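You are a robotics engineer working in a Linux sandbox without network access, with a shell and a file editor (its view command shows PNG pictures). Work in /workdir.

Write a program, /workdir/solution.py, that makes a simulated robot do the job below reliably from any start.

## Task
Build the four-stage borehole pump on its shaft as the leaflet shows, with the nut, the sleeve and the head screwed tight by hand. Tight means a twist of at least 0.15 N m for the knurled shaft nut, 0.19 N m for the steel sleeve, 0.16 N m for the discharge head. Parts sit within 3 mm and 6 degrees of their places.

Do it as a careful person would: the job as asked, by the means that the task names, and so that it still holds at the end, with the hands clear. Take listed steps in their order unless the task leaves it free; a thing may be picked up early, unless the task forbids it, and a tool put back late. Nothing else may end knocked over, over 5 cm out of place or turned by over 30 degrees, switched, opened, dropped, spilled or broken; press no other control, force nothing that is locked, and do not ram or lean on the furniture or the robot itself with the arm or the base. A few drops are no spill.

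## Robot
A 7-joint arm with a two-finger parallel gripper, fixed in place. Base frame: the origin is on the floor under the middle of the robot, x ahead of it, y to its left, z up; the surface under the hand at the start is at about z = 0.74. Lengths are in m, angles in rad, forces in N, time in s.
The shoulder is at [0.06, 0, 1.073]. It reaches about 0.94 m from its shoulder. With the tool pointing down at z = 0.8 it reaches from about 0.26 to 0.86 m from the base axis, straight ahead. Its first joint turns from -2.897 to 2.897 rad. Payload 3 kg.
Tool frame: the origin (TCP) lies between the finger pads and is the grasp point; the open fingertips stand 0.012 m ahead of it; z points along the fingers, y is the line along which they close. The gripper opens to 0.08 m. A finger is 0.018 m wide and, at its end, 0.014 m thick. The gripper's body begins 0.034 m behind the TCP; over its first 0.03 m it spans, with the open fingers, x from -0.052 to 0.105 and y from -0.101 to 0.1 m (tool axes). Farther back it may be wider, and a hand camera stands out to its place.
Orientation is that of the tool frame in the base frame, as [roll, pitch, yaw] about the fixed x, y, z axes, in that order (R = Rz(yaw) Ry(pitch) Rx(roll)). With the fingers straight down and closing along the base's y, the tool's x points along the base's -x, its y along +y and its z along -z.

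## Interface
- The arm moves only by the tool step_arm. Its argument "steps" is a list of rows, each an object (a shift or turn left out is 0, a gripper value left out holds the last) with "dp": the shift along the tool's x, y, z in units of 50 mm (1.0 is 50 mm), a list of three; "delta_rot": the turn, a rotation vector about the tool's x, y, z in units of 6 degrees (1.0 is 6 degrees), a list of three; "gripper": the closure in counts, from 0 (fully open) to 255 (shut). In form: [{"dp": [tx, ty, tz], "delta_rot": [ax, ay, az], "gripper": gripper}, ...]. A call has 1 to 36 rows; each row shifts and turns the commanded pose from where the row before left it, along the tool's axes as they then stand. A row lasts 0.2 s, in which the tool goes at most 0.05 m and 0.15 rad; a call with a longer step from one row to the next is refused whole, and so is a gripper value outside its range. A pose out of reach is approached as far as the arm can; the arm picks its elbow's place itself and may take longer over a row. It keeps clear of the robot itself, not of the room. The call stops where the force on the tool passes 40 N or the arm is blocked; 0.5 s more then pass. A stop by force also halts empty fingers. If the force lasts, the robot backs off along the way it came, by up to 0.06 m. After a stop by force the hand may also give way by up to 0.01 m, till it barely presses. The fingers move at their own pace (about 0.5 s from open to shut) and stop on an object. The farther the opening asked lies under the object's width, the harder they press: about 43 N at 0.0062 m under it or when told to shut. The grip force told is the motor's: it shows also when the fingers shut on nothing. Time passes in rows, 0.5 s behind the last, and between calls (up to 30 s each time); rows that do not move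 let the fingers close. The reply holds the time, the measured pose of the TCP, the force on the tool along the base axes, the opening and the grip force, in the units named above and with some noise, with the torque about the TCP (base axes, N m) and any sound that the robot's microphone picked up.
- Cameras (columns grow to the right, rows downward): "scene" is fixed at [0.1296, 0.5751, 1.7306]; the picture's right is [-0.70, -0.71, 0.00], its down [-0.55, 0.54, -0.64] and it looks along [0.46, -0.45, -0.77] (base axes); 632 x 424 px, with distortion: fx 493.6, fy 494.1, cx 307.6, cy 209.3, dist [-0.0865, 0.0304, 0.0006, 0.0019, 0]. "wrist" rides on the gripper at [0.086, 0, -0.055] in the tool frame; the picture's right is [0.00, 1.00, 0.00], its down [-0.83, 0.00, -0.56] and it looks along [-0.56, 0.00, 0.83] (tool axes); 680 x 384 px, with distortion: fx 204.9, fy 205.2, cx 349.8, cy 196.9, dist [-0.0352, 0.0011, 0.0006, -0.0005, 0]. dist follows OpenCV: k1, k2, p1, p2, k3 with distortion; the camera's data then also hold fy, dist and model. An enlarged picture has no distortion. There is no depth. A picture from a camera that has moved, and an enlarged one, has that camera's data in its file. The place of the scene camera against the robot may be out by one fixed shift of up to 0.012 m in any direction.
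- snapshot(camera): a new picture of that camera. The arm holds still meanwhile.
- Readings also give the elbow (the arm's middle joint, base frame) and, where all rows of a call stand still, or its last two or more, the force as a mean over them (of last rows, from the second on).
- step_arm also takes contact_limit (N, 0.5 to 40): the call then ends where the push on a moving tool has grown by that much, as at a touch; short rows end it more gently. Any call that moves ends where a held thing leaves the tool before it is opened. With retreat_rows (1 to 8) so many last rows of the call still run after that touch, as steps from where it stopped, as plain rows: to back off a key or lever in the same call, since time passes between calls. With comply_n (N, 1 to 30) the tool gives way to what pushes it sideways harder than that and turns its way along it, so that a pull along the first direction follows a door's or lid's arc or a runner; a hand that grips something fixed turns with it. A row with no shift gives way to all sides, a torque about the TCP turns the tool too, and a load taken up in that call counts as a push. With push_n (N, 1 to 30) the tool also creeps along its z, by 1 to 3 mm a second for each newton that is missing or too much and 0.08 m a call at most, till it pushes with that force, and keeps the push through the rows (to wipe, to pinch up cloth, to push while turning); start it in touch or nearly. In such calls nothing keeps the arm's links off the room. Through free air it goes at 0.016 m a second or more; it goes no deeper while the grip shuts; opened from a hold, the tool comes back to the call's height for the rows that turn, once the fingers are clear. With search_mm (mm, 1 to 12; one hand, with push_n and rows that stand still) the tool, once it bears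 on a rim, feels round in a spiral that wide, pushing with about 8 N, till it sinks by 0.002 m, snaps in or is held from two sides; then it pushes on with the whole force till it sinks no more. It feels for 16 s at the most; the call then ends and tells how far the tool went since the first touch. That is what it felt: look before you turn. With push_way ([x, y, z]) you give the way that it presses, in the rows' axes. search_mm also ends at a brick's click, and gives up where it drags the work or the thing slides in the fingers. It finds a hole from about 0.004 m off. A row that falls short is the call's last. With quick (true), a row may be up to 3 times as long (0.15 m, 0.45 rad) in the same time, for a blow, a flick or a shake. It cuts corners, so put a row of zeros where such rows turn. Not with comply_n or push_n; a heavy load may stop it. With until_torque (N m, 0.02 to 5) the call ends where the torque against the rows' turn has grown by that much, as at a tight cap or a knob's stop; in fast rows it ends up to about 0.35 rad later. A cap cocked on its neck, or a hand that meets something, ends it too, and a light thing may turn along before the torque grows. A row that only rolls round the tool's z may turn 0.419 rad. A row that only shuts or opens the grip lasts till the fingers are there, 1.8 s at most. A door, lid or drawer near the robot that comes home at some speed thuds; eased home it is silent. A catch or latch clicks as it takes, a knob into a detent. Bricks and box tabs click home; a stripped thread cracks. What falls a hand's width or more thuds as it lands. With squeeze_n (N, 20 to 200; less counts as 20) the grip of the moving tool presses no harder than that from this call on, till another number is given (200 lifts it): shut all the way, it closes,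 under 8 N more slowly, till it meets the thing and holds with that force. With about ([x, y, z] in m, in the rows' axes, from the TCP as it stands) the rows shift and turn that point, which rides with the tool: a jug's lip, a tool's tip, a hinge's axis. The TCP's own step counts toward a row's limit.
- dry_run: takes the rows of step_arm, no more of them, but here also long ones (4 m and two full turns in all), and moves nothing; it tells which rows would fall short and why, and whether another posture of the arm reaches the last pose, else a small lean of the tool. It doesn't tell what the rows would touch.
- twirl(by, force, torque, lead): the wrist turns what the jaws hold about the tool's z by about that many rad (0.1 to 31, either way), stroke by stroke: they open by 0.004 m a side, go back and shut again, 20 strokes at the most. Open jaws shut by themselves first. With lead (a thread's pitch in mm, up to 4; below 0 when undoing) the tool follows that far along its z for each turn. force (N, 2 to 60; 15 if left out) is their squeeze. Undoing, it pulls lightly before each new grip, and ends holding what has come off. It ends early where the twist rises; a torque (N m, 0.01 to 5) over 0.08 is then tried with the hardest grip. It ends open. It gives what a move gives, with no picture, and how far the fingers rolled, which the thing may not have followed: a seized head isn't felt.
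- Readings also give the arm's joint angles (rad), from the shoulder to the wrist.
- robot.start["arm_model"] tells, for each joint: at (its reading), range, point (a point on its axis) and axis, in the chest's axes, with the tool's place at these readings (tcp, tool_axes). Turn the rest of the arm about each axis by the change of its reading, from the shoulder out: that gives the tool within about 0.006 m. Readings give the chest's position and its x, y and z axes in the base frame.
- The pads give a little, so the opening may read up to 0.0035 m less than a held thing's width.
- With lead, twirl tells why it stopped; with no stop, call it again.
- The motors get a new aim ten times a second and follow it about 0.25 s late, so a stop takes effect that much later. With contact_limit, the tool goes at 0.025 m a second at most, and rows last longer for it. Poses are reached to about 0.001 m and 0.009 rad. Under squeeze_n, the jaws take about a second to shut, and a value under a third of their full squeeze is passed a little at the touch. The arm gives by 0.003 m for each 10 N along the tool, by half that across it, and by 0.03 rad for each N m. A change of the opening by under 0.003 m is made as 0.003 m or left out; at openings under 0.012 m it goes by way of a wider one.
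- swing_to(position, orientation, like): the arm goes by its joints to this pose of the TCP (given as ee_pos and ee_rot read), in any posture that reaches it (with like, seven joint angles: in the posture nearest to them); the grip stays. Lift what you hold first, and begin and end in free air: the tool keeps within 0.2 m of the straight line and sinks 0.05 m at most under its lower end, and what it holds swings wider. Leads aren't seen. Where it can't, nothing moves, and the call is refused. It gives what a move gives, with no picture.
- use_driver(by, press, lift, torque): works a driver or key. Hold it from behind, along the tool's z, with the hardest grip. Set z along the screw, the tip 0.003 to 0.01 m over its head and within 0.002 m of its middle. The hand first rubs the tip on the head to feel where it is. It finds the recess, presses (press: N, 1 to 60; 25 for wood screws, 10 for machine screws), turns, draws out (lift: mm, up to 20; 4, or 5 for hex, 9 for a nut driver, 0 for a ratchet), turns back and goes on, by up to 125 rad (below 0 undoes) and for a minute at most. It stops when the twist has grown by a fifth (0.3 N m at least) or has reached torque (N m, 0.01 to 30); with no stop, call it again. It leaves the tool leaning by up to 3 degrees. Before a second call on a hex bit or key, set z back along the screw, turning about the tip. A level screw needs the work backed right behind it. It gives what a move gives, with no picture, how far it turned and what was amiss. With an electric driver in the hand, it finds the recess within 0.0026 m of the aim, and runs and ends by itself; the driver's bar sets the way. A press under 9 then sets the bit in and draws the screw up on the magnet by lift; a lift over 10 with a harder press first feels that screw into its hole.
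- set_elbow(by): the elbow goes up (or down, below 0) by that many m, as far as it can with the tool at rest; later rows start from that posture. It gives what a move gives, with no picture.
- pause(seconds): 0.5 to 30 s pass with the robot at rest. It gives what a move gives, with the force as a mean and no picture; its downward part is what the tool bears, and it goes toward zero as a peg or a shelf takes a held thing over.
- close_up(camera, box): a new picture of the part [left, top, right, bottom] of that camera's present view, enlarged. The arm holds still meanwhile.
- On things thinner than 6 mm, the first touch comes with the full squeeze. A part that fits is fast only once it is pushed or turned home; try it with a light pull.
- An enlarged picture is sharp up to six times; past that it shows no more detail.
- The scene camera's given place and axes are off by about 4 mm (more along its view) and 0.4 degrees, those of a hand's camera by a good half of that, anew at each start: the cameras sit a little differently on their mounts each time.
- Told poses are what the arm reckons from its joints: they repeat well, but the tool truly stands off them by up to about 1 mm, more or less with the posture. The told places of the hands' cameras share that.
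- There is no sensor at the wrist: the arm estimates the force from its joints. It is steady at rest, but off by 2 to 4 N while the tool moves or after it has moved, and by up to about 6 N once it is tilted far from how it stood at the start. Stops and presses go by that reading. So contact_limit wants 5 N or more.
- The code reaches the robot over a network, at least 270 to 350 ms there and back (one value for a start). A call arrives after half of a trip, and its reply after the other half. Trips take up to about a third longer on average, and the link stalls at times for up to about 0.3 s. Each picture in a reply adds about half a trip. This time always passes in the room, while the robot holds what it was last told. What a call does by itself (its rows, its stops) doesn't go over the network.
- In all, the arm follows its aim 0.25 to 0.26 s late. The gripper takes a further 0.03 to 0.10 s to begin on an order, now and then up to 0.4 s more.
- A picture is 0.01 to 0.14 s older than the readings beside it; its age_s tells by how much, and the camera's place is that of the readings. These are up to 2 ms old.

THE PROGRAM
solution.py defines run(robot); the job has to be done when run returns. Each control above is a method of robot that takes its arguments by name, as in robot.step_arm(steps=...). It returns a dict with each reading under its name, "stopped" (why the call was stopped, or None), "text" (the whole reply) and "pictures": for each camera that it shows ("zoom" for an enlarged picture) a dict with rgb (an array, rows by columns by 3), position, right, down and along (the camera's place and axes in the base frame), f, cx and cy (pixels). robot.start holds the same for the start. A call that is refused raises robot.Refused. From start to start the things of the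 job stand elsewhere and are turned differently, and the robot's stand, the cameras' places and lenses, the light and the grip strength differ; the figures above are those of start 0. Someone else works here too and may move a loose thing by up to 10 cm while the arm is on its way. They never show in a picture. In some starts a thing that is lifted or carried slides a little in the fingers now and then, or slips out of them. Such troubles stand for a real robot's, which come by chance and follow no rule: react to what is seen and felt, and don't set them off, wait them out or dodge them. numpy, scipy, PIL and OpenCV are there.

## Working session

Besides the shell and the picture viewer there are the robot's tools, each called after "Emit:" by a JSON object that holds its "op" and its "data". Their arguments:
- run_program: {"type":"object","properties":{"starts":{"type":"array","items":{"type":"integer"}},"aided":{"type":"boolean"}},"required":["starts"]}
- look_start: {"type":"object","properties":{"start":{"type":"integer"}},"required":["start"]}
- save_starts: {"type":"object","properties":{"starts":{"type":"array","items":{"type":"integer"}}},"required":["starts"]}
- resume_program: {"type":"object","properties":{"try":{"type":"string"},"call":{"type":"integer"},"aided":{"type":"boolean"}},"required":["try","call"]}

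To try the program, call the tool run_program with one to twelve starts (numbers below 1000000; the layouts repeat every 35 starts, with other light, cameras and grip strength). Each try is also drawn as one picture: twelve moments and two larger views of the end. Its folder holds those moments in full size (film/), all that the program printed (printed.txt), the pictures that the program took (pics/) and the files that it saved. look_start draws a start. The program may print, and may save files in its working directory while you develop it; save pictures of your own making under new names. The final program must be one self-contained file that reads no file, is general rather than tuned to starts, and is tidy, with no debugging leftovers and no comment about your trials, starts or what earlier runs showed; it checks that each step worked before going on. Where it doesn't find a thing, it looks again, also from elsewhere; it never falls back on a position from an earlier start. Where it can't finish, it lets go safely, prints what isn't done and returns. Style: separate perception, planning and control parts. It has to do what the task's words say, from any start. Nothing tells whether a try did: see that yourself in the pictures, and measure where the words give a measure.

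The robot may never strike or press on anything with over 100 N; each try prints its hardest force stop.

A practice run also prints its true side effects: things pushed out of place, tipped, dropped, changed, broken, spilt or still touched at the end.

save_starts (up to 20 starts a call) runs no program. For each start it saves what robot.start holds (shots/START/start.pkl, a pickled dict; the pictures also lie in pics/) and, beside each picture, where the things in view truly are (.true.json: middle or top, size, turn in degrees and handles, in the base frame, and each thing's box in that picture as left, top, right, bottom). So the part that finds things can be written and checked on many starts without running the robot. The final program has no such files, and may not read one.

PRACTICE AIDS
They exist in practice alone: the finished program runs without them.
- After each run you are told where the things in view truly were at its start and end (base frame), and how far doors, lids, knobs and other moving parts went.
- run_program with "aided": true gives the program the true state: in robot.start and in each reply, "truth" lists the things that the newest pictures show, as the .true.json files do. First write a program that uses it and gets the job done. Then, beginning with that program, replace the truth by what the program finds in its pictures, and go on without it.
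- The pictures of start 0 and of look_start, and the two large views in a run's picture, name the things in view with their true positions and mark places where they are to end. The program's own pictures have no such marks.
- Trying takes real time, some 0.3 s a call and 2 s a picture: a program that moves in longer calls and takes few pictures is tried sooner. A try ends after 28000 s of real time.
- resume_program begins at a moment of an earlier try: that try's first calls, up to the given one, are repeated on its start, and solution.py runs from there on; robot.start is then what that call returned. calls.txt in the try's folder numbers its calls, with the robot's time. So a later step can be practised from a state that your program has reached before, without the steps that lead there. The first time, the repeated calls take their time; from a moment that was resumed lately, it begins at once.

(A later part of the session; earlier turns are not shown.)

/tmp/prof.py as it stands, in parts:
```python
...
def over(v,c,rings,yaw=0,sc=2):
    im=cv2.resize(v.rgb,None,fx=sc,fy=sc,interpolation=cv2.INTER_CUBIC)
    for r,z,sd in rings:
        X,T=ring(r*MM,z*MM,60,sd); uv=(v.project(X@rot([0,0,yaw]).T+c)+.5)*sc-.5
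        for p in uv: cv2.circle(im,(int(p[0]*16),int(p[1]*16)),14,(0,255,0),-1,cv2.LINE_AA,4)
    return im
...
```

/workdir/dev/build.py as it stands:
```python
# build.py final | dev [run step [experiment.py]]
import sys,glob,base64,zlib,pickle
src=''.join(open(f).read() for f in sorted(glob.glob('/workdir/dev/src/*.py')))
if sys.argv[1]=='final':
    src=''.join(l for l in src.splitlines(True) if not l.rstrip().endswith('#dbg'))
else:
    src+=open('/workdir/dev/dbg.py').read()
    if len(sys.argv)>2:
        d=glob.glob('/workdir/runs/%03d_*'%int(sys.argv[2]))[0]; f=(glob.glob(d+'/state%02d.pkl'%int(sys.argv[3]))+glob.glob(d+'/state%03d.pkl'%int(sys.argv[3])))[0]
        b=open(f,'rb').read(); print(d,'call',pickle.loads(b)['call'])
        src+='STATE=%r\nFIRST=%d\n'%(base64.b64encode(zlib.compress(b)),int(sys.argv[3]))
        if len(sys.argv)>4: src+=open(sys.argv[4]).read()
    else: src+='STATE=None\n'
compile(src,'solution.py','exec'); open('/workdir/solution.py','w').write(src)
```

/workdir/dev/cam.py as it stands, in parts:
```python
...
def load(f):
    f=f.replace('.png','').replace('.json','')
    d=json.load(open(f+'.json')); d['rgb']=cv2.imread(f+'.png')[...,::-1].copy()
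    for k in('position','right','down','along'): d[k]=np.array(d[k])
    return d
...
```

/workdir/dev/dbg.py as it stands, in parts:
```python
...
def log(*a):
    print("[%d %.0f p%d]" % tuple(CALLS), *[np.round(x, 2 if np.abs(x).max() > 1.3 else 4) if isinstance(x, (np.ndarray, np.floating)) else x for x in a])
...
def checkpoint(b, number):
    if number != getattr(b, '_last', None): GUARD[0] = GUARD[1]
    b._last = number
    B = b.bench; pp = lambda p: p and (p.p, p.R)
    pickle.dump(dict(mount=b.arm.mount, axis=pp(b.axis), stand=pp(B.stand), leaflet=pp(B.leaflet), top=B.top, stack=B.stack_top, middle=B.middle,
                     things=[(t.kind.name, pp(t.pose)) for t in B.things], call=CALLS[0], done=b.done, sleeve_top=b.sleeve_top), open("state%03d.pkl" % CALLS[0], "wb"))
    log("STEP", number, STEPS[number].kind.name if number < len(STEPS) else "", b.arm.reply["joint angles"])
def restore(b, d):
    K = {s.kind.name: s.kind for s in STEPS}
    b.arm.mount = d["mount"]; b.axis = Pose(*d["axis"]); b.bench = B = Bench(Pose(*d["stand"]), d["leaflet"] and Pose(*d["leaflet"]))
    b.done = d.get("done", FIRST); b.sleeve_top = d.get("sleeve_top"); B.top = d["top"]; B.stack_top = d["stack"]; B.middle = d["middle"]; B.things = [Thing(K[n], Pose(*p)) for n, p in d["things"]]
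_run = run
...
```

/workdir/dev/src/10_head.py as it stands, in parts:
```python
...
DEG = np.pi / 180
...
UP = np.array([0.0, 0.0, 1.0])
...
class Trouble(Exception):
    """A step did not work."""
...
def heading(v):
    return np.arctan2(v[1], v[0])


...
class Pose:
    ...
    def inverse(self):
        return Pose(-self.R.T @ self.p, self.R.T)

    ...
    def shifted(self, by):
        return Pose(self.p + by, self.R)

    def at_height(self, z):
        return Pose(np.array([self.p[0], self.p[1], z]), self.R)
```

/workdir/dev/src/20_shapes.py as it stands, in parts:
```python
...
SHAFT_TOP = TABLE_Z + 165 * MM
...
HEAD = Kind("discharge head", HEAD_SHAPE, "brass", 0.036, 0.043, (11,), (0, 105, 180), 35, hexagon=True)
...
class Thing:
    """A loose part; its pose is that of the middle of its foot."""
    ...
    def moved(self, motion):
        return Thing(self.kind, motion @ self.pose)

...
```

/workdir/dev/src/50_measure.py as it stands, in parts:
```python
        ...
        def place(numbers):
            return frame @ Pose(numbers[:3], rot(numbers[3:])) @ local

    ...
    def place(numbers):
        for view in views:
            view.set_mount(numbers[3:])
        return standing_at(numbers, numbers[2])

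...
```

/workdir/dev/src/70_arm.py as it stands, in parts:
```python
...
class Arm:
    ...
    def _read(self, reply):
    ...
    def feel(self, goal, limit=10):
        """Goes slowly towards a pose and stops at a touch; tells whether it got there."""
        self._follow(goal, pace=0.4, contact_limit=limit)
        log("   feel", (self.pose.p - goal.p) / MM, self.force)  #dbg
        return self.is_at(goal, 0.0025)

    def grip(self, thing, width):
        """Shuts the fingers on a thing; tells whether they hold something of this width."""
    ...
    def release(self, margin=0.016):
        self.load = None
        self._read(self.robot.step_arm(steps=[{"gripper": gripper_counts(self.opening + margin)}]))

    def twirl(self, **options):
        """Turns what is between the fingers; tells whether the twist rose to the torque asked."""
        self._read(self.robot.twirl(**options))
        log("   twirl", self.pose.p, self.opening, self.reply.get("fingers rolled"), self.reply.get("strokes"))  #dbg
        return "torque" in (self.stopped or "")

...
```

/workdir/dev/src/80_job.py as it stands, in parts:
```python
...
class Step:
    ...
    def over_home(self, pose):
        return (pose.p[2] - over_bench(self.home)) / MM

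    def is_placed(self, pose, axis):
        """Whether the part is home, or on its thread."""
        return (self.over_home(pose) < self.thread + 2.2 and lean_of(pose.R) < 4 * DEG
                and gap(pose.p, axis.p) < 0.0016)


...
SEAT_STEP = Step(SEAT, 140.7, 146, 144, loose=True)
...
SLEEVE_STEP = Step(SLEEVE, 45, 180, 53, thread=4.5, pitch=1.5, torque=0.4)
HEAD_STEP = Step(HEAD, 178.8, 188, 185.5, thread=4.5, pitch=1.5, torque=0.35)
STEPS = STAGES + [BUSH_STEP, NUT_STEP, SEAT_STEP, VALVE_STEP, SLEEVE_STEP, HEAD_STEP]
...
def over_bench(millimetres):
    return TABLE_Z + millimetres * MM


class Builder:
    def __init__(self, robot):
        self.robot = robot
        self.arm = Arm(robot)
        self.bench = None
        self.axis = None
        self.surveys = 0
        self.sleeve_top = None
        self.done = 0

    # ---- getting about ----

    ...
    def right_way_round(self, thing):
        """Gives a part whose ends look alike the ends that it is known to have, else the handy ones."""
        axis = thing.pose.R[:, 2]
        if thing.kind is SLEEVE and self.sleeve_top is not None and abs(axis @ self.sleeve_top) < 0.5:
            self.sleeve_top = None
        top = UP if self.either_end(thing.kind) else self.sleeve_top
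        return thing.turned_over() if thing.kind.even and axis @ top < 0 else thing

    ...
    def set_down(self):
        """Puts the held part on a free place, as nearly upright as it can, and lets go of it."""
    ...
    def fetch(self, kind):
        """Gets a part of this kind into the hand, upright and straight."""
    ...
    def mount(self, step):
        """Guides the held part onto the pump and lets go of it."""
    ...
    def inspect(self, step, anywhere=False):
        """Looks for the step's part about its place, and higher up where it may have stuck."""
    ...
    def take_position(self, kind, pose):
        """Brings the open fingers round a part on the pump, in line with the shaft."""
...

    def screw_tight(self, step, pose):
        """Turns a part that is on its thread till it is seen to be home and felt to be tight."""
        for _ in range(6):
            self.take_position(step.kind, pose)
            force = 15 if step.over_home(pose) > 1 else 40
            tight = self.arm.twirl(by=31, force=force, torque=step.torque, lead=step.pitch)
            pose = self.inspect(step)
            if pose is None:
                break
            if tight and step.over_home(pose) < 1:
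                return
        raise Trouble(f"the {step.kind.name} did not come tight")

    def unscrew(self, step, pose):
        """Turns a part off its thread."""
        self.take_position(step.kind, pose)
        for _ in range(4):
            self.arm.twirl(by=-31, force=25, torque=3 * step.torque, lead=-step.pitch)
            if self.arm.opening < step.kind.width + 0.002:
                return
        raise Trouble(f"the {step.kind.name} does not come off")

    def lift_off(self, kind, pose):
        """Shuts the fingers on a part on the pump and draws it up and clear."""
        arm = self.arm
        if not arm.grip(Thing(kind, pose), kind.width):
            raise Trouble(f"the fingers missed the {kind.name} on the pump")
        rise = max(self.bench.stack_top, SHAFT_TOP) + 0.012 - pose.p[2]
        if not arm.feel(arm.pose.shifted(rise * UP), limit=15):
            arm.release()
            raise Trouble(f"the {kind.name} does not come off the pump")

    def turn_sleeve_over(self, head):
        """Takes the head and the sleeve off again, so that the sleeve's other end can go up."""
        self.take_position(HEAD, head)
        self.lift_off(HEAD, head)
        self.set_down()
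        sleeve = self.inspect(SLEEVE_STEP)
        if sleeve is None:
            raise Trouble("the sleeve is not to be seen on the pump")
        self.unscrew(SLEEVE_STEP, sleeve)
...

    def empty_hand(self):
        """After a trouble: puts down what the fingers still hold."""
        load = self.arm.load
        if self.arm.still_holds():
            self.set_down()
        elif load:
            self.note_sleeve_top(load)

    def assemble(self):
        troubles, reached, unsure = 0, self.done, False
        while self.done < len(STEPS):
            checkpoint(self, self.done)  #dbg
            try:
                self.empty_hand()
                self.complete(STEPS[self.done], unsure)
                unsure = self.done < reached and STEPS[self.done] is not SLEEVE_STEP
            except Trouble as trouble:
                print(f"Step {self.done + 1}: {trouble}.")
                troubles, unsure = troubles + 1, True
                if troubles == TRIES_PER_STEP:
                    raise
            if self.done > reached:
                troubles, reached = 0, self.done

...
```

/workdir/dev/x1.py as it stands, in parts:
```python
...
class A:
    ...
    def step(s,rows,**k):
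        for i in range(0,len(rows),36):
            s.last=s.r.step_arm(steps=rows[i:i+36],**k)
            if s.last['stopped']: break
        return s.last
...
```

```bash
cd /workdir && ls runs/019_start0 | head -20; grep -n "twirl" runs/019_start0/calls.txt | head -20 | cut -c1-400; for r in 015 016 017 018; do echo == $r; grep -v "settle\|   feel" runs/${r}_start0/printed.txt | cut -c1-170 | head -50; done
```

```text
calls.txt
film
film.png
pics
printed.txt
solution.py
state409.pkl
state455.pkl
state524.pkl
state566.pkl
state608.pkl
state647.pkl
state689.pkl
state735.pkl
282:282 537.9 s twirl
283:283 607.0 s twirl
284:284 656.0 s twirl
405:405 943.1 s twirl
452:452 1081.4 s twirl
453:453 1143.4 s twirl
454:454 1205.9 s twirl
455:455 1268.1 s twirl
489:489 1386.2 s twirl
495:495 1459.3 s twirl
504:504 1535.1 s twirl
510:510 1604.5 s twirl
516:516 1673.7 s twirl
522:522 1743.5 s twirl
530:530 1815.6 s twirl
536:536 1885.6 s twirl
542:542 1955.5 s twirl
548:548 2024.6 s twirl
554:554 2094.3 s twirl
564:564 2168.2 s twirl
== 015
[411 950 p2]   look discharge head [ 0.732  -0.0454  0.74  ] [ 3.95 -0.28] 0.97
[411 950 p2]   grasp [-0.0675  0.6735  0.776   0.      0.     -1.1279] True 0.05499999999999999
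[414 955 p3]   hover [-0.2385  0.0412] 0.98
[416 961 p3]    grip 0.0421 26.2
[420 972 p4]   in hand [-0.7683 -0.425   0.2199] [0.0995 0.3183 0.1966] 0.97
[425 980 p4] down 187.58 [-2.3  1.7 -0.8] [-0.19, -0.32, 0.11]
[426 981 p4] down 186.78 [-2.5  1.5 -1.4] [-0.17, -0.32, 0.14]
[427 983 p4] down 185.28 [-2.   1.5 -0.7] [-0.21, -0.26, 0.15]
[428 985 p4] down 184.58 [-1.8  2.1 -0.4] [-0.28, -0.25, 0.2]
[429 986 p4] down 183.78 [-1.9  2.1 -0.5] [-0.29, -0.26, 0.19]
[430 988 p4] down 182.38 [-2.2  2.  -0.8] [-0.27, -0.31, 0.22]
[431 990 p4] down 181.08 [-2.3  2.2 -0.7] [-0.3, -0.38, 0.24]
[432 991 p4] down 180.38 [-2.3  2.1 -0.6] [-0.29, -0.35, 0.21]
[433 993 p4] down 179.78 [-2.2  2.  -0.4] [-0.3, -0.33, 0.21]
[434 995 p4] down 179.68 [-2.2  2.2  1.6] [-0.35, -0.3, 0.2]
[435 996 p4] down 179.58 [-2.3  2.5  4.5] [-0.43, -0.29, 0.2]
[436 998 p4] down 179.58 [-2.8  2.4  6.3] [-0.47, -0.25, 0.2]
[437 1000 p4] down 179.58 [-3.5  2.4  8.3] [-0.52, -0.22, 0.18]
[439 1004 p5] turn 178.88 1.53 [0.5 0.3 2.6] [-0.02, 0.24, 0.17]
[440 1007 p5] turn 177.88 0.5799 [0.7 1.2 0.8] [0.03, 0.02, 0.16]
[441 1010 p5] turn 177.38 -0.3569 [-1.7  1.1  1.5] [-0.15, -0.29, 0.16]
[442 1014 p5] turn 176.88 -1.2977 [ 2.   1.1 -1.7] [-0.12, 0.06, 0.06]
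[443 1016 p5] pull 178.48 [-0.4  1.2 -1.9]
[444 1018 p5] back 174.38 [-1.6  3.6 -1.2]
[450 1028 p6] side [ -0.08  -0.17 171.73] 0.5405860741090853 5.38 0.33582382545938627
[455 1036 p7] side [  0.24  -0.2  171.59] 0.7978948071812161 -0.3644 0.3530371086422259
[464 1069 p7]    twirl [0.6541 0.0991 0.9539] ['chest position: [0.0, -0.0003, 1.0731]', 'chest axes: [[1.0, 0.0, 0.0], [0.0, 1.0, 0.0], [0.0, 0.0, 1.0]]', 'fingers rolle
[464 1069 p7] [-0.16, 0.04, 0.19] [0.6 0.9 1.5]
[465 1098 p7]    twirl [0.6553 0.0994 0.9524] ['chest position: [0.0, -0.0003, 1.0731]', 'chest axes: [[1.0, 0.0, 0.0], [0.0, 1.0, 0.0], [0.0, 0.0, 1.0]]', 'fingers rolle
[465 1098 p7] [0.04, -0.07, -0.06] [-1.6 -0.4  0.3]
[466 1129 p7]    twirl [0.6545 0.1002 0.9518] ['chest position: [0.0, -0.0003, 1.0731]', 'chest axes: [[1.0, 0.0, 0.0], [0.0, 1.0, 0.0], [0.0, 0.0, 1.0]]', 'fingers rolle
[466 1129 p7] [-0.1, -0.03, 0.02] [-0.2  0.9  1.1]
[471 1137 p8] side [ -0.19   0.06 172.39] 0.4036684777097244 -0.8252 0.3283467076339828
[476 1146 p9] side [  0.22   0.13 171.69] 0.5408681754551877 5.6 0.3404285124110058
END [476, 1145.9, 9]                                                                                                                                                      
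== 016
[416 954 p6]   look discharge head [ 0.7317 -0.0454  0.74  ] [ 3.67 -0.3 ] 0.93
[416 954 p6]   grasp [-0.0675  0.6733  0.776   0.      0.     -0.0812] True 0.05499999999999999
[418 958 p7]   hover [-0.0881 -0.3852] 0.97
[420 964 p7]    grip 0.0421 26.0
[424 973 p8]   in hand [-1.66 -0.68  6.49] [0.02   0.3247 0.079 ] 0.98
[433 983 p9] 183 [  0.16  -1.08 183.27] 0.84 30.7 0.99 tcp 225.6 2.47 [-0.1  2.3 -2.6] [-0.3, 0.16, 0.08] 0.0421
[435 987 p10] turn [  0.97  -0.01 183.24] 0.73 18.8 0.97 tcp 225.4 1.21 [-0.5  0.8 -1.3] [-0.07, 0.08, 0.16] 0.0421
[437 992 p11] turn [  1.32  -0.17 182.88] 1.31 6.8 0.99 tcp 226.1 -0.05 [-3.8  2.7 -0.9] [-0.01, -0.09, 0.26] 0.0421
[439 996 p12] turn [  0.39  -0.21 182.2 ] 1.56 55.0 0.97 tcp 225.6 -1.3 [-0.8  0.  -1.2] [-0.13, 0.08, 0.12] 0.0421
[441 1000 p13] down [  0.54  -0.4  178.87] 0.4 55.0 0.97 tcp 222.1 -1.3 [-2.3  0.5  4. ] [-0.23, 0.08, 0.21] 0.0421
[443 1005 p14] left [  0.01  -0.99 178.7 ] 0.33 5.7 0.97 tcp 220.5 -0.05 [-2.7  2.9 -0.5] [-0.18, -0.14, -0.01] 0.0421
[445 1009 p15] left [  0.43  -0.95 179.12] 0.34 17.6 0.98 tcp 220.0 1.21 [-3.5  1.5  1.1] [-0.09, 0.01, 0.12] 0.0421
[447 1014 p16] left [  0.59  -0.64 179.27] 0.46 29.9 0.99 tcp 220.0 2.47 [-1.3  2.2 -1.4] [-0.2, -0.05, -0.02] 0.0421
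[449 1017 p17] press [  0.77  -0.68 178.89] 0.05 29.8 0.99 tcp 219.6 2.47 [-4.1  1.6  8.6] [-0.32, 0.02, -0.04] 0.0421
[450 1020 p17]    ! stopped in row 8: the torque grew by the amount asked; the commanded pose is now the measured one None [0.6552 0.0985 0.9572] [-1.3  0.5 -1.2] 0.0421
[451 1020 p18] right [  0.98  -0.27 178.89] 0.15 51.6 0.96 tcp 217.2 1.75 [-1.3  0.5 -1.2] [-0.17, 0.04, 0.15] 0.0421
[453 1024 p19] right [  0.75  -0.54 179.21] 0.66 40.0 0.96 tcp 217.3 0.5 [-1.5  1.3 -1.1] [-0.16, -0.08, 0.06] 0.0421
[455 1029 p20] right [  0.51   0.13 179.54] 1.24 26.7 0.95 tcp 217.6 -0.77 [-3.9  1.  -0.5] [-0.2, 0.09, 0.04] 0.0421
[457 1034 p21] pull [  1.45  -0.95 194.56] 2.22 26.7 0.64 tcp 233.2 -0.77 [ 0.1  0.4 -3.4] [-0.16, 0.1, -0.09] 0.0421
END [457, 1034.0, 21]                                                                                                                                                     
== 017
[353 766 p2]   look steel sleeve [ 0.4696 -0.2369  0.768 ] [ 1.35 -2.02] 0.62
[355 766 p4]   grasp [-0.4318  0.5265  0.77    0.      0.      0.6693] True 0.074
[358 773 p5]   hover [ 0.073  -0.6476] 0.75
[360 778 p5]    grip 0.0559 43.3
[366 794 p6]   look steel sleeve [ 0.5321 -0.2902  0.7683] [-3.83  1.07] 0.74
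[370 797 p9]   look steel sleeve [ 0.5322 -0.2902  0.7683] [ 0.0737 -0.0506] 0.74
[370 797 p9]   grasp [-0.3357  0.5047  0.7705  0.      0.     -1.2701] True 0.074
[373 806 p10]   hover [-0.3786 -0.5082] 0.83
[375 812 p10]    grip 0.0556 43.1
[377 815 p11]   in hand [ 0.85 -1.11 -4.59] [ 0.   -1.49 -0.  ] 0.82
[377 815 p11]   set down [-0.36  0.5   0.86  1.59  0.   -1.57]
[381 827 p11]    ! stopped in row 4: the force on the tool changed by as much as was asked; the commanded pose now lies on the row's line, as far along as the tool got No
[386 835 p12]   look steel sleeve [ 0.5349 -0.154   0.74  ] [ 6.7  19.82] 0.87
[386 835 p12]   grasp [-0.3136  0.4993  0.876   0.      0.     -1.0891] True 0.074
[389 839 p13]   hover [ 0.0384 -0.1831] 0.79
[391 845 p13]    grip 0.0562 42.8
[395 852 p14]   in hand [ 0.0644 -0.5437  0.1523] [-0.1134  0.1637 -0.004 ] 0.88
[407 873 p14]    ! stopped in row 11: the force on the tool changed by as much as was asked; the commanded pose now lies on the row's line, as far along as the tool got N
[407 873 p14]   foot at 49.35
[413 941 p14]    twirl [0.6545 0.0991 0.9209] ['chest position: [0.0, -0.0003, 1.0731]', 'chest axes: [[1.0, 0.0, 0.0], [0.0, 1.0, 0.0], [0.0, 0.0, 1.0]]', 'fingers rolle
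[414 966 p14]    ! the twist at the wrist rose to the torque asked for None [0.6548 0.0993 0.9207] [-0.9  2.  -0.9] 0.071
[414 966 p14]    twirl [0.6548 0.0993 0.9207] ['chest axes: [[1.0, 0.0, 0.0], [0.0, 1.0, 0.0], [0.0, 0.0, 1.0]]', 'fingers rolled: 1.902', 'strokes: 3', 'stopped: the twi
[416 968 p15]   on pump [ 0.0512 -0.0154 -0.1871] 0.11249869605468468 0.85
[416 968 p15] STEP 13 discharge head
[419 972 p16]   look discharge head [ 0.7317 -0.0454  0.74  ] [ 0.31 -2.23] 0.93
[419 972 p16]   grasp [-0.0675  0.6732  0.776   0.      0.     -0.0855] True 0.05499999999999999
[421 976 p17]   hover [-0.2827 -0.3897] 0.97
[423 982 p17]    grip 0.0421 25.9
[427 988 p18]   in hand [-0.6526 -0.0204  0.8929] [-0.1036  0.0435  0.1626] 0.96
[431 995 p18]    ! stopped in row 3: the force on the tool changed by as much as was asked; the commanded pose now lies on the row's line, as far along as the tool got No
[431 995 p18]   foot at 183.91
[434 998 p19]   on pump [ 0.03 -0.23  5.19] 0.14427199302933832 0.97
END [434, 997.5, 19]                                                                                                                                                      
== 018
[409 0 p1] {'stopped': None, 'text': 'every row is in reach', 'every row is in reach': '', 'pictures': {}}
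[409 0 p1] STEP 13 discharge head [0.377, 0.274, -0.222, 1.984, 0.073, 0.887, 0.733]
[412 950 p2]   look discharge head [ 0.7318 -0.0453  0.74  ] [ 3.78 -0.15] 0 0.97
[413 950 p2]   grasp [-0.0673  0.6734  0.776   0.     -0.     -1.1287] True 0.061 0.0
[416 956 p3]   hover [-0.0738 -0.2441] 0.98
[418 962 p3]    grip 0.0421 26.1
[422 969 p4]   in hand [-1.0564 -0.6596  0.0831] [ 0.077   0.2175 -0.0596] 0.93
[426 976 p4]   foot at 179.02
[429 978 p5]   on pump [ 0.1171 -0.2426 -0.2463] 0.06310706974439241 0.95
[437 990 p5]    grip 0.0421 25.9
[439 992 p5]   set down [-0.1982  0.4693  0.776   0.0006  0.0003 -1.0487] 0
[443 999 p6]   in hand [ 0.5826 -1.054   0.0923] [ 0.0573  0.3957 -0.0417] 0.95
[450 1012 p7]   on pump [ 0.0863  0.0337 -0.3199] 0.12474233606392106 0.85
[454 1084 p7]    twirl [0.6544 0.0998 0.9249] 0.071 -17.453 6
[455 1144 p7]    ! it has come off its thread and is still held None [0.6543 0.0992 0.9313] [-1.5  1.1 -3.1] 0.0559
[455 1144 p7]    twirl [0.6543 0.0992 0.9313] 0.0559 -12.566 5
[456 1145 p7]    grip 0.0559 42.7
[458 1152 p7]   set down [ 0.53  0.47  0.88 -0.    0.    3.14] 180
[462 1159 p8]   in hand [0.17 0.22 1.8 ] [-0.2545 -0.8103 -0.0089] 0.89
[463 1162 p8]    ! stopped in row 4: the force on the tool changed by as much as was aske None [0.4646 0.2376 0.8779] [-2.   1.7 -2.7] 0.0559
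[465 1166 p8] STEP 10 valve seat [-0.777, -0.037, 1.312, 2.48, 0.059, 0.675, -3.187]
[468 1176 p8]    elbow 0.148 0.0498 [-2.531, -0.475, 2.587, 1.515, 0.26, 1.225, -0.15]
[475 1189 p11]    elbow -0.1546 -0.0754 [-2.515, 0.55, 2.709, 2.595, -0.246, 1.073, 0.195]
[478 1194 p12]    elbow -0.1545 -0.0884 [-2.815, 0.466, 2.522, 2.487, -0.305, 1.059, 0.251]
[481 1198 p14] survey [('bowl', 0.53, 0.35), ('head', 0.517, -0.092)]
[489 1215 p17]    elbow -0.1559 -0.0873 [-2.283, 0.565, 2.653, 2.592, -0.283, 1.087, 0.236]
[492 1220 p18]    elbow -0.1295 -0.0798 [-2.693, 0.449, 2.566, 2.487, -0.274, 1.051, 0.218]
[495 1224 p20] survey [('head', 0.517, -0.093)]
[501 1236 p22]    elbow -0.1016 -0.08 [-2.03, 0.45, 2.562, 2.491, -0.284, 1.047, 0.223]
[504 1241 p23]    elbow -0.1473 -0.0721 [-2.709, 0.548, 2.735, 2.597, -0.237, 1.07, 0.195]
[507 1247 p24]    elbow -0.1763 -0.1161 [-2.824, 0.524, 2.379, 2.484, -0.401, 1.087, 0.328]
[510 1252 p25]    elbow 0.1146 0.1097 [-2.789, -0.675, 2.087, 1.491, 0.597, 1.326, -0.33]
[511 1252 p26] survey [('bowl', 0.522, 0.37), ('head', 0.516, -0.093)]
[513 1258 p26]    elbow 0.1003 0.0625 [-2.442, -0.508, 2.466, 1.506, 0.323, 1.243, -0.183]
[520 1271 p29]    elbow -0.1523 -0.0744 [-2.525, 0.552, 2.719, 2.595, -0.246, 1.075, 0.202]
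[523 1276 p30]    elbow -0.1539 -0.0822 [-2.848, 0.456, 2.555, 2.487, -0.286, 1.054, 0.229]
[526 1280 p32] survey [('bowl', 0.53, 0.346), ('head', 0.517, -0.092)]
[534 1297 p35]    elbow -0.1522 -0.0729 [-2.367, 0.548, 2.73, 2.597, -0.243, 1.072, 0.197]
[537 1303 p36]    elbow -0.1321 -0.0818 [-2.679, 0.45, 2.552, 2.485, -0.274, 1.056, 0.223]
[540 1307 p38] survey [('head', 0.517, -0.093)]
Step 11: no valve seat was found.
[540 1307 p38] STEP 10 valve seat [-2.55, -0.579, 2.265, 1.504, 0.45, 1.272, -0.255]
[543 1312 p39]   on pump [ 0.2599 -0.2097 -0.3668] 0.21004173936022488 0.87
[543 1312 p39] STEP 11 check valve [-2.173, -0.372, 2.279, 1.962, 0.346, 0.956, -0.23]
[552 1329 p42]    elbow -0.149 -0.0712 [-2.712, 0.55, 2.735, 2.599, -0.236, 1.073, 0.199]
[555 1334 p43]    elbow -0.1776 -0.1185 [-2.812, 0.529, 2.37, 2.478, -0.412, 1.093, 0.328]
[558 1340 p44]    elbow 0.1143 0.1085 [-2.796, -0.674, 2.098, 1.484, 0.59, 1.33, -0.323]
[559 1340 p45] survey [('bowl', 0.522, 0.37), ('head', 0.516, -0.093)]
[561 1345 p45]    elbow 0.1253 0.0242 [-0.665, -0.171, 0.461, 2.445, 0.098, 0.845, -0.077]
[562 1345 p46]   look discharge head [ 0.5199 -0.0927  0.74  ] [3.64 0.7 ] 0 0.94
```

View /workdir/runs/019_start0/film.png

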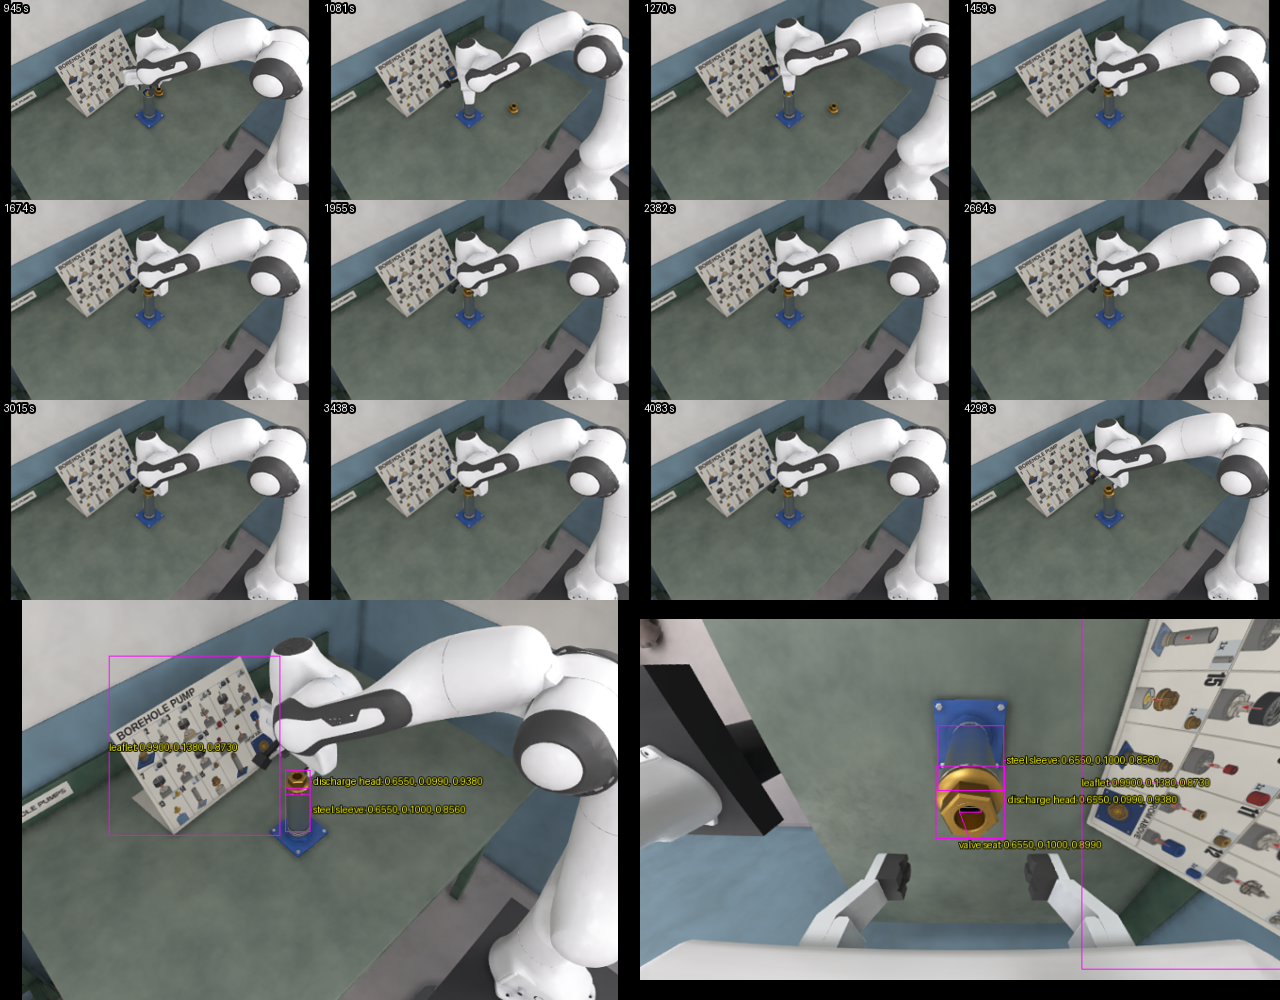

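```bash
cd /workdir && ls runs/017_start0/*.pkl; tail -3 runs/017_start0/calls.txt; cat > dev/exp/head3.py <<'E'
def experiment(b):
    a=b.arm
    b.done=13
    pose=b.inspect(HEAD_STEP)
    for k in range(4):
        b.take_position(HEAD,pose)
        t=a.twirl(by=31,force=15 if HEAD_STEP.over_home(pose)>1 else 40,torque=.35,lead=1.5)
        print(a.reply["text"][-400:])
        pose=b.inspect(HEAD_STEP)
        if t: break
    # how tight is it, and when does it strip
    for tq in (.3,.5,.8,1.2):
        b.take_position(HEAD,pose)
        a.squeeze=200
        a._read(a.robot.step_arm(steps=[{"gripper":255}],squeeze_n=200))
        r0=a.roll; t0=a.reply["torque"]
        a._read(a.robot.step_arm(steps=[{"delta_rot":[0,0,.15]}]*30,until_torque=tq))
        log("tq",tq,a.roll-r0,t0,a.reply["torque"],a.reply.get("heard"))
        a.release()
        pose=b.inspect(HEAD_STEP); log(heading(pose.R[:,0])/DEG)
E
python3 - <<'E'
import pickle,glob
for f in sorted(glob.glob('/workdir/runs/017_start0/*.pkl')):
    d=pickle.load(open(f,'rb')); print(f,d['call'],d.keys())
E
```

```text
runs/017_start0/state13.pkl
432 996.0 s step_arm
433 997.5 s step_arm
434 997.9 s close_up
/workdir/runs/017_start0/state13.pkl 416 dict_keys(['mount', 'axis', 'stand', 'leaflet', 'top', 'stack', 'middle', 'things', 'call'])
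```

```bash
cd /workdir && python3 dev/build.py dev 17 13 dev/exp/head3.py
```

```text
/workdir/runs/017_start0 call 416
```

Emit:
{"op": "resume_program", "data": {"try": "017_start0", "call": 434}}

```text
start 0: the program ran to its end; ended at 1004 s after 5 calls; force stops 0; side effects: none; picture: runs/020_start0/film.png
truly, at the start (base frame, m): stage impeller middle [0.402, 0.199, 0.751], turned 1.0 degrees; diffuser bowl middle [0.645, -0.311, 0.751], turned 102.0 degrees; stage impeller middle [0.703, 0.239, 0.751], turned -90.0 degrees; diffuser bowl middle [0.811, -0.159, 0.751], turned -10.0 degrees; stage impeller middle [0.553, -0.101, 0.751], turned -120.0 degrees; diffuser bowl middle [0.815, -0.275, 0.751], turned 4.0 degrees; stage impeller middle [0.788, 0.467, 0.751], turned 145.0 degrees; diffuser bowl middle [0.685, -0.169, 0.751], turned 63.0 degrees; shaft bush middle [0.543, 0.178, 0.746], turned 46.0 degrees; valve seat middle [0.501, 0.114, 0.758], turned 88.0 degrees; check valve middle [0.774, 0.327, 0.752], turned 113.0 degrees; knurled shaft nut middle [0.735, 0.165, 0.746], turned -165.0 degrees; steel sleeve middle [0.54, -0.221, 0.768], turned 14.0 degrees; discharge head middle [0.733, -0.046, 0.759], turned 142.0 degrees
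truly, at the end (base frame, m): valve seat middle [0.655, 0.101, 0.899], turned 75.0 degrees; check valve middle [0.655, 0.101, 0.925], turned 99.0 degrees; steel sleeve middle [0.655, 0.1, 0.856], turned -77.0 degrees; discharge head middle [0.733, -0.048, 0.759], turned 144.0 degrees; leaflet middle [0.99, 0.138, 0.873], turned -85.0 degrees
ion.py", line 1730, in run
    if "experiment" in globals(): experiment(b)
                                  ~~~~~~~~~~^^^
  File "solution.py", line 1745, in experiment
    b.take_position(HEAD,pose)
    ~~~~~~~~~~~~~~~^^^^^^^^^^^
  File "solution.py", line 1581, in take_position
    tool = tool_over(self.axis.p, pose.p[2] + kind.grip_height, np.clip(self.arm.roll, -1.2, 2.4))
                                  ^^^^^^
AttributeError: 'NoneType' object has no attribute 'p'

END [421, 1003.1, 3]
```

```bash
cd /workdir && sed -i 's/^    pose=b.inspect(HEAD_STEP)$/    b.inspect(SLEEVE_STEP); b.fetch(HEAD); b.mount(HEAD_STEP); pose=b.inspect(HEAD_STEP)/' dev/exp/head3.py && head -6 dev/exp/head3.py && python3 dev/build.py dev 17 13 dev/exp/head3.py
```

```text
def experiment(b):
    a=b.arm
    b.done=13
    b.inspect(SLEEVE_STEP); b.fetch(HEAD); b.mount(HEAD_STEP); pose=b.inspect(HEAD_STEP)
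    for k in range(4):
        b.take_position(HEAD,pose)
/workdir/runs/017_start0 call 416
```

Emit:
{"op": "resume_program", "data": {"try": "017_start0", "call": 434}}

```text
start 0: the program ran to its end; ended at 1203 s after 71 calls; force stops 0; side effects: none; picture: runs/021_start0/film.png
truly, at the start (base frame, m): stage impeller middle [0.402, 0.199, 0.751], turned 1.0 degrees; diffuser bowl middle [0.645, -0.311, 0.751], turned 102.0 degrees; stage impeller middle [0.703, 0.239, 0.751], turned -90.0 degrees; diffuser bowl middle [0.811, -0.159, 0.751], turned -10.0 degrees; stage impeller middle [0.553, -0.101, 0.751], turned -120.0 degrees; diffuser bowl middle [0.815, -0.275, 0.751], turned 4.0 degrees; stage impeller middle [0.788, 0.467, 0.751], turned 145.0 degrees; diffuser bowl middle [0.685, -0.169, 0.751], turned 63.0 degrees; shaft bush middle [0.543, 0.178, 0.746], turned 46.0 degrees; valve seat middle [0.501, 0.114, 0.758], turned 88.0 degrees; check valve middle [0.774, 0.327, 0.752], turned 113.0 degrees; knurled shaft nut middle [0.735, 0.165, 0.746], turned -165.0 degrees; steel sleeve middle [0.54, -0.221, 0.768], turned 14.0 degrees; discharge head middle [0.733, -0.046, 0.759], turned 142.0 degrees
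truly, at the end (base frame, m): valve seat middle [0.655, 0.101, 0.899], turned 75.0 degrees; check valve middle [0.655, 0.101, 0.925], turned 99.0 degrees; steel sleeve middle [0.655, 0.1, 0.856], turned -77.0 degrees; discharge head middle [0.655, 0.1, 0.939], turned 161.0 degrees; leaflet middle [0.99, 0.138, 0.873], turned -85.0 degrees
74 1178 p10] tq 0.8 -0.2261 [-0.11, 0.33, 0.12] [-0.16, -0.14, 0.26] None
[477 1180 p11]   on pump [ 0.2506 -0.0022  0.1664] 0.21885348316875244 0.96
[477 1180 p11] 11.01
[479 1185 p11]    feel [ 0.422  -0.2572 -0.7664] [-0.3  0.8  1.4]
[482 1188 p11]    settle [-0.178  -0.5572 -0.4664] [0.0309 0.0859 0.0673]
[484 1198 p11] tq 1.2 -0.4522 [-0.28, -0.06, 0.1] [0.1, 0.04, 0.75] None
[487 1202 p12]   on pump [0.0819 0.074  0.1645] 0.30498459784959725 1.0
[487 1202 p12] 11.09
END [487, 1201.9, 12]
```

```bash
cd /workdir && grep -v "settle\|   feel" runs/021_start0/printed.txt | cut -c1-250 | head -80
```

```text
[419 1002 p2]   on pump [-0.0072  0.2035 -0.0796] 0.1500288439997771 0.87
[422 1006 p3]   look discharge head [ 0.7319 -0.0473  0.74  ] [ 0.53 -4.08] 0 0.96
[423 1006 p3]   grasp [-0.0702  0.6735  0.776   0.     -0.     -0.0422] True 0.061 0.0
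[425 1010 p4]   hover [-0.3185 -0.6517] 0.98
[427 1016 p4]    grip 0.0421 26.0
[431 1023 p5]   in hand [-0.2052  0.3942  0.5064] [-0.0712  0.3949  0.0567] 0.93
[438 1033 p5]    ! stopped in row 3: the force on the tool changed by as much as was aske None [0.6531 0.0994 0.9607] [-0.9  0.5 -0.1] 0.0421
[438 1033 p5]   foot at 183.8
[441 1036 p6]   on pump [-0.02 -0.28  4.74] 0.1789865848921325 0.99
[445 1109 p6]    twirl [0.6545 0.0992 0.956 ] 0.0643 17.453 7
, 0.0992, 0.956]
ee_rot: [3.131, 0.012, 1.564]
force: [-0.4, 0.5, -1.0]
mean force: [-0.44, 0.63, -1.12]
torque: [-0.14, 0.04, 0.22]
opening: 0.0643
finger_force: 0.2
joint angles: [0.302, 0.293, -0.141, 1.998, 0.037, 0.846, 1.721]
elbow: [0.2251, 0.0391, 1.3522]
chest position: [0.0, -0.0003, 1.0731]
chest axes: [[1.0, 0.0, 0.0], [0.0, 1.0, 0.0], [0.0, 0.0, 1.0]]
fingers rolled: 17.453
strokes: 7
[447 1110 p7]   on pump [0.137  0.0064 0.1701] 0.04576919224449309 0.99
[451 1142 p7]    ! the twist at the wrist rose to the torque asked for None [0.6545 0.1001 0.9554] [-0.1  1.5  0.1] 0.0645
[451 1142 p7]    twirl [0.6545 0.1001 0.9554] 0.0645 1.222 3
, 1.5, 0.1]
mean force: [-0.19, 1.6, 0.09]
torque: [-0.17, -0.18, 0.05]
opening: 0.0645
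finger_force: 0.1
joint angles: [-0.047, 0.304, 0.225, 1.986, -0.086, 0.864, -1.236]
elbow: [0.2319, 0.0098, 1.351]
chest position: [0.0, -0.0003, 1.0731]
chest axes: [[1.0, 0.0, 0.0], [0.0, 1.0, 0.0], [0.0, 0.0, 1.0]]
fingers rolled: 1.222
strokes: 3
stopped: the twist at the wrist rose to the torque asked for
[453 1143 p8]   on pump [0.1055 0.1016 0.037 ] 0.18659526273145827 0.99
[458 1152 p8]    ! stopped in row 3: the torque grew by the amount asked; the commanded p None [0.6545 0.0999 0.9553] [-0.8  2.2  0.3] 0.0424
[458 1152 p8] tq 0.3 -0.015 [-0.38, -0.03, 0.11] [-0.31, -0.07, 0.18] None
[461 1155 p9]   on pump [0.2182 0.1058 0.154 ] 0.17808168582540412 0.97
[461 1155 p9] 11.07
[466 1163 p9]    ! stopped in row 3: the torque grew by the amount asked; the commanded p None [0.6544 0.1001 0.9556] [0.7 1.8 1.6] 0.0424
[466 1163 p9] tq 0.5 -0.0073 [-0.33, 0.26, 0.04] [-0.39, 0.24, 0.07] None
[469 1166 p10]   on pump [0.1916 0.0642 0.1115] 0.17479456929732595 0.98
[469 1166 p10] 11.03
[474 1178 p10]    ! stopped in row 17: the torque grew by the amount asked; the commanded  None [0.6549 0.1001 0.9553] [-0.5  1.   0.7] 0.0421
[474 1178 p10] tq 0.8 -0.2261 [-0.11, 0.33, 0.12] [-0.16, -0.14, 0.26] None
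[477 1180 p11]   on pump [ 0.2506 -0.0022  0.1664] 0.21885348316875244 0.96
[477 1180 p11] 11.01
[484 1198 p11] tq 1.2 -0.4522 [-0.28, -0.06, 0.1] [0.1, 0.04, 0.75] None
[487 1202 p12]   on pump [0.0819 0.074  0.1645] 0.30498459784959725 1.0
[487 1202 p12] 11.09
END [487, 1201.9, 12]                                                                                                                                                                                                                                     
```

```bash
cd /workdir && python3 - <<'E'
import re
f='dev/src/80_job.py'; s=open(f).read()
a=s.index("    def screw_tight(self"); b=s.index("    def empty_hand(self")
new='''    def screw_tight(self, step, pose):
        """Turns a part till it is seen to be home and felt to be tight. Tells whether it came
        tight, or only spins in its place."""
        spins = 0
        for _ in range(7):
            self.take_position(step.kind, pose)
            at_home = step.over_home(pose) < 1
            tight = self.arm.twirl(by=31, force=40 if at_home else 15, torque=step.torque, lead=step.pitch)
            pose = self.inspect(step)
            if pose is None:
                break
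            if tight and step.over_home(pose) < 1:
                return True
            spins += at_home
            if spins == 2:
                return False
        raise Trouble(f"the {step.kind.name} does not go down its thread")

    def lift_off(self, kind, pose):
        """Shuts the fingers on a part on the pump and draws it up; tells whether it came."""
        arm = self.arm
        if not arm.grip(Thing(kind, pose), kind.width):
            raise Trouble(f"the fingers missed the {kind.name} on the pump")
        rise = max(self.bench.stack_top, SHAFT_TOP) + 0.012 - pose.p[2]
        if arm.feel(arm.pose.shifted(rise * UP), limit=15):
            return True
        arm.release()
        return False

    def take_off(self, step, pose):
        """Gets a part off the pump into the hand, unscrewing it where that is needed."""
        kind, arm = step.kind, self.arm
        for attempt in range(6):
            self.take_position(kind, pose)
            is_free = step is not SLEEVE_STEP and attempt == 0 or step.over_home(pose) > step.thread - 0.8
            if step.thread and (not is_free or attempt % 2):
                arm.twirl(by=-12, force=25, torque=3 * step.torque, lead=-step.pitch)
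                is_free = arm.opening < kind.width + 0.002
                pose = pose.at_height(arm.pose.p[2] - kind.grip_height)
            if (is_free or not step.thread) and self.lift_off(kind, pose):
                return
            pose = self.inspect(step)
            if pose is None:
                break
        raise Trouble(f"the {kind.name} does not come off the pump")

    def undo(self, step):
        """Takes the step's part off the pump again and puts it on the bench."""
        pose = self.inspect(step, anywhere=True)
        if pose is not None:
            self.take_off(step, pose)
            self.arm.load = self.right_way_round(self.arm.load.moved(self.arm.pose)).moved(self.arm.pose.inverse())
            self.set_down()

    def turn_sleeve_over(self):
        """The head finds no thread in this end of the sleeve: both have to come off again."""
        print("The head finds no thread in this end of the sleeve; the sleeve is turned over.")
        self.sleeve_top = -UP
        self.to_undo = [HEAD_STEP, SLEEVE_STEP]
        self.done = STEPS.index(SEAT_STEP)

    def complete(self, step, look_first):
        """Does one step of the leaflet, or what is left of it, and checks it."""
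        pose = self.inspect(step, anywhere=True) if look_first else None
        if pose is None or not step.is_placed(pose, self.axis):
            if pose is None:
                self.fetch(step.kind)
            else:
                self.take_off(step, pose)
            self.mount(step)
            pose = self.inspect(step)
            if pose is None or not step.is_placed(pose, self.axis):
                raise Trouble(f"the {step.kind.name} is not in its place")
            if step is HEAD_STEP and step.over_home(pose) < step.thread / 2:
                return self.turn_sleeve_over()
        if step.thread and not self.screw_tight(step, pose):
            if step is HEAD_STEP:
                return self.turn_sleeve_over()
            raise Trouble(f"the {step.kind.name} does not come tight")
        self.bench.stack_top = max(self.bench.stack_top, over_bench(step.home) + step.kind.shape.height)
        self.done += 1

'''
s=s[:a]+new+s[b:]
s=s.replace("        self.done = 0\n","        self.done = 0\n        self.to_undo = []\n")
s=s.replace('''                self.complete(STEPS[self.done], unsure)
                unsure = self.done < reached and STEPS[self.done] is not SLEEVE_STEP
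''','''                if self.to_undo:
                    self.undo(self.to_undo[0])
                    del self.to_undo[0]
                else:
                    self.complete(STEPS[self.done], unsure)
                unsure = self.done < reached and STEPS[self.done].loose
''')
open(f,'w').write(s)
f='dev/dbg.py'; s=open(f).read()
s=s.replace("sleeve_top=b.sleeve_top)","sleeve_top=b.sleeve_top, undo=[STEPS.index(x) for x in b.to_undo])").replace('b.sleeve_top = d.get("sleeve_top");','b.sleeve_top = d.get("sleeve_top"); b.to_undo = [STEPS[i] for i in d.get("undo", [])];')
open(f,'w').write(s)
E
python3 dev/build.py dev 14 13
```

```text
/workdir/runs/014_start0 call 407
```

Emit:
{"op": "resume_program", "data": {"try": "014_start0", "call": 407}}

```text
start 0: the program ran to its end; ended at 1517 s after 175 calls; force stops 0; side effects: none; picture: runs/022_start0/film.png
truly, at the start (base frame, m): stage impeller middle [0.402, 0.199, 0.751], turned 1.0 degrees; diffuser bowl middle [0.645, -0.311, 0.751], turned 102.0 degrees; stage impeller middle [0.703, 0.239, 0.751], turned -90.0 degrees; diffuser bowl middle [0.811, -0.159, 0.751], turned -10.0 degrees; stage impeller middle [0.553, -0.101, 0.751], turned -120.0 degrees; diffuser bowl middle [0.815, -0.275, 0.751], turned 4.0 degrees; stage impeller middle [0.788, 0.467, 0.751], turned 145.0 degrees; diffuser bowl middle [0.685, -0.169, 0.751], turned 63.0 degrees; shaft bush middle [0.543, 0.178, 0.746], turned 46.0 degrees; valve seat middle [0.501, 0.114, 0.758], turned 88.0 degrees; check valve middle [0.774, 0.327, 0.752], turned 113.0 degrees; knurled shaft nut middle [0.735, 0.165, 0.746], turned -165.0 degrees; steel sleeve middle [0.54, -0.221, 0.768], turned 14.0 degrees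; discharge head middle [0.733, -0.046, 0.759], turned 142.0 degrees
truly, at the end (base frame, m): valve seat middle [0.654, 0.1, 0.899], turned 76.0 degrees; check valve middle [0.655, 0.1, 0.925], turned 100.0 degrees; steel sleeve middle [0.655, 0.1, 0.856], turned -121.0 degrees; discharge head middle [0.655, 0.1, 0.939], turned 170.0 degrees; leaflet middle [0.99, 0.138, 0.873], turned -85.0 degrees
5 6
[575 1481 p31]   on pump [ 0.1001 -0.0973  0.3255] 0.1327691590089897 0.98
[577 1486 p31]    feel [ 0.022  -0.2572  0.6745] [ 0.8  1.  -0.1]
[578 1487 p31]    settle [-0.178  -0.1572 -0.1255] [ 0.0425  0.2648 -0.1386]
[579 1513 p31]    ! the twist at the wrist rose to the torque asked for None [0.6548 0.0997 0.955 ] [0.1 2.2 1. ] 0.0643
[579 1513 p31]    twirl [0.6548 0.0997 0.955 ] 0.0643 2.286 3
[581 1514 p32]   on pump [0.4069 0.0298 0.2202] 0.2028194210601071 0.98
END [582, 1516.8, 32]
```

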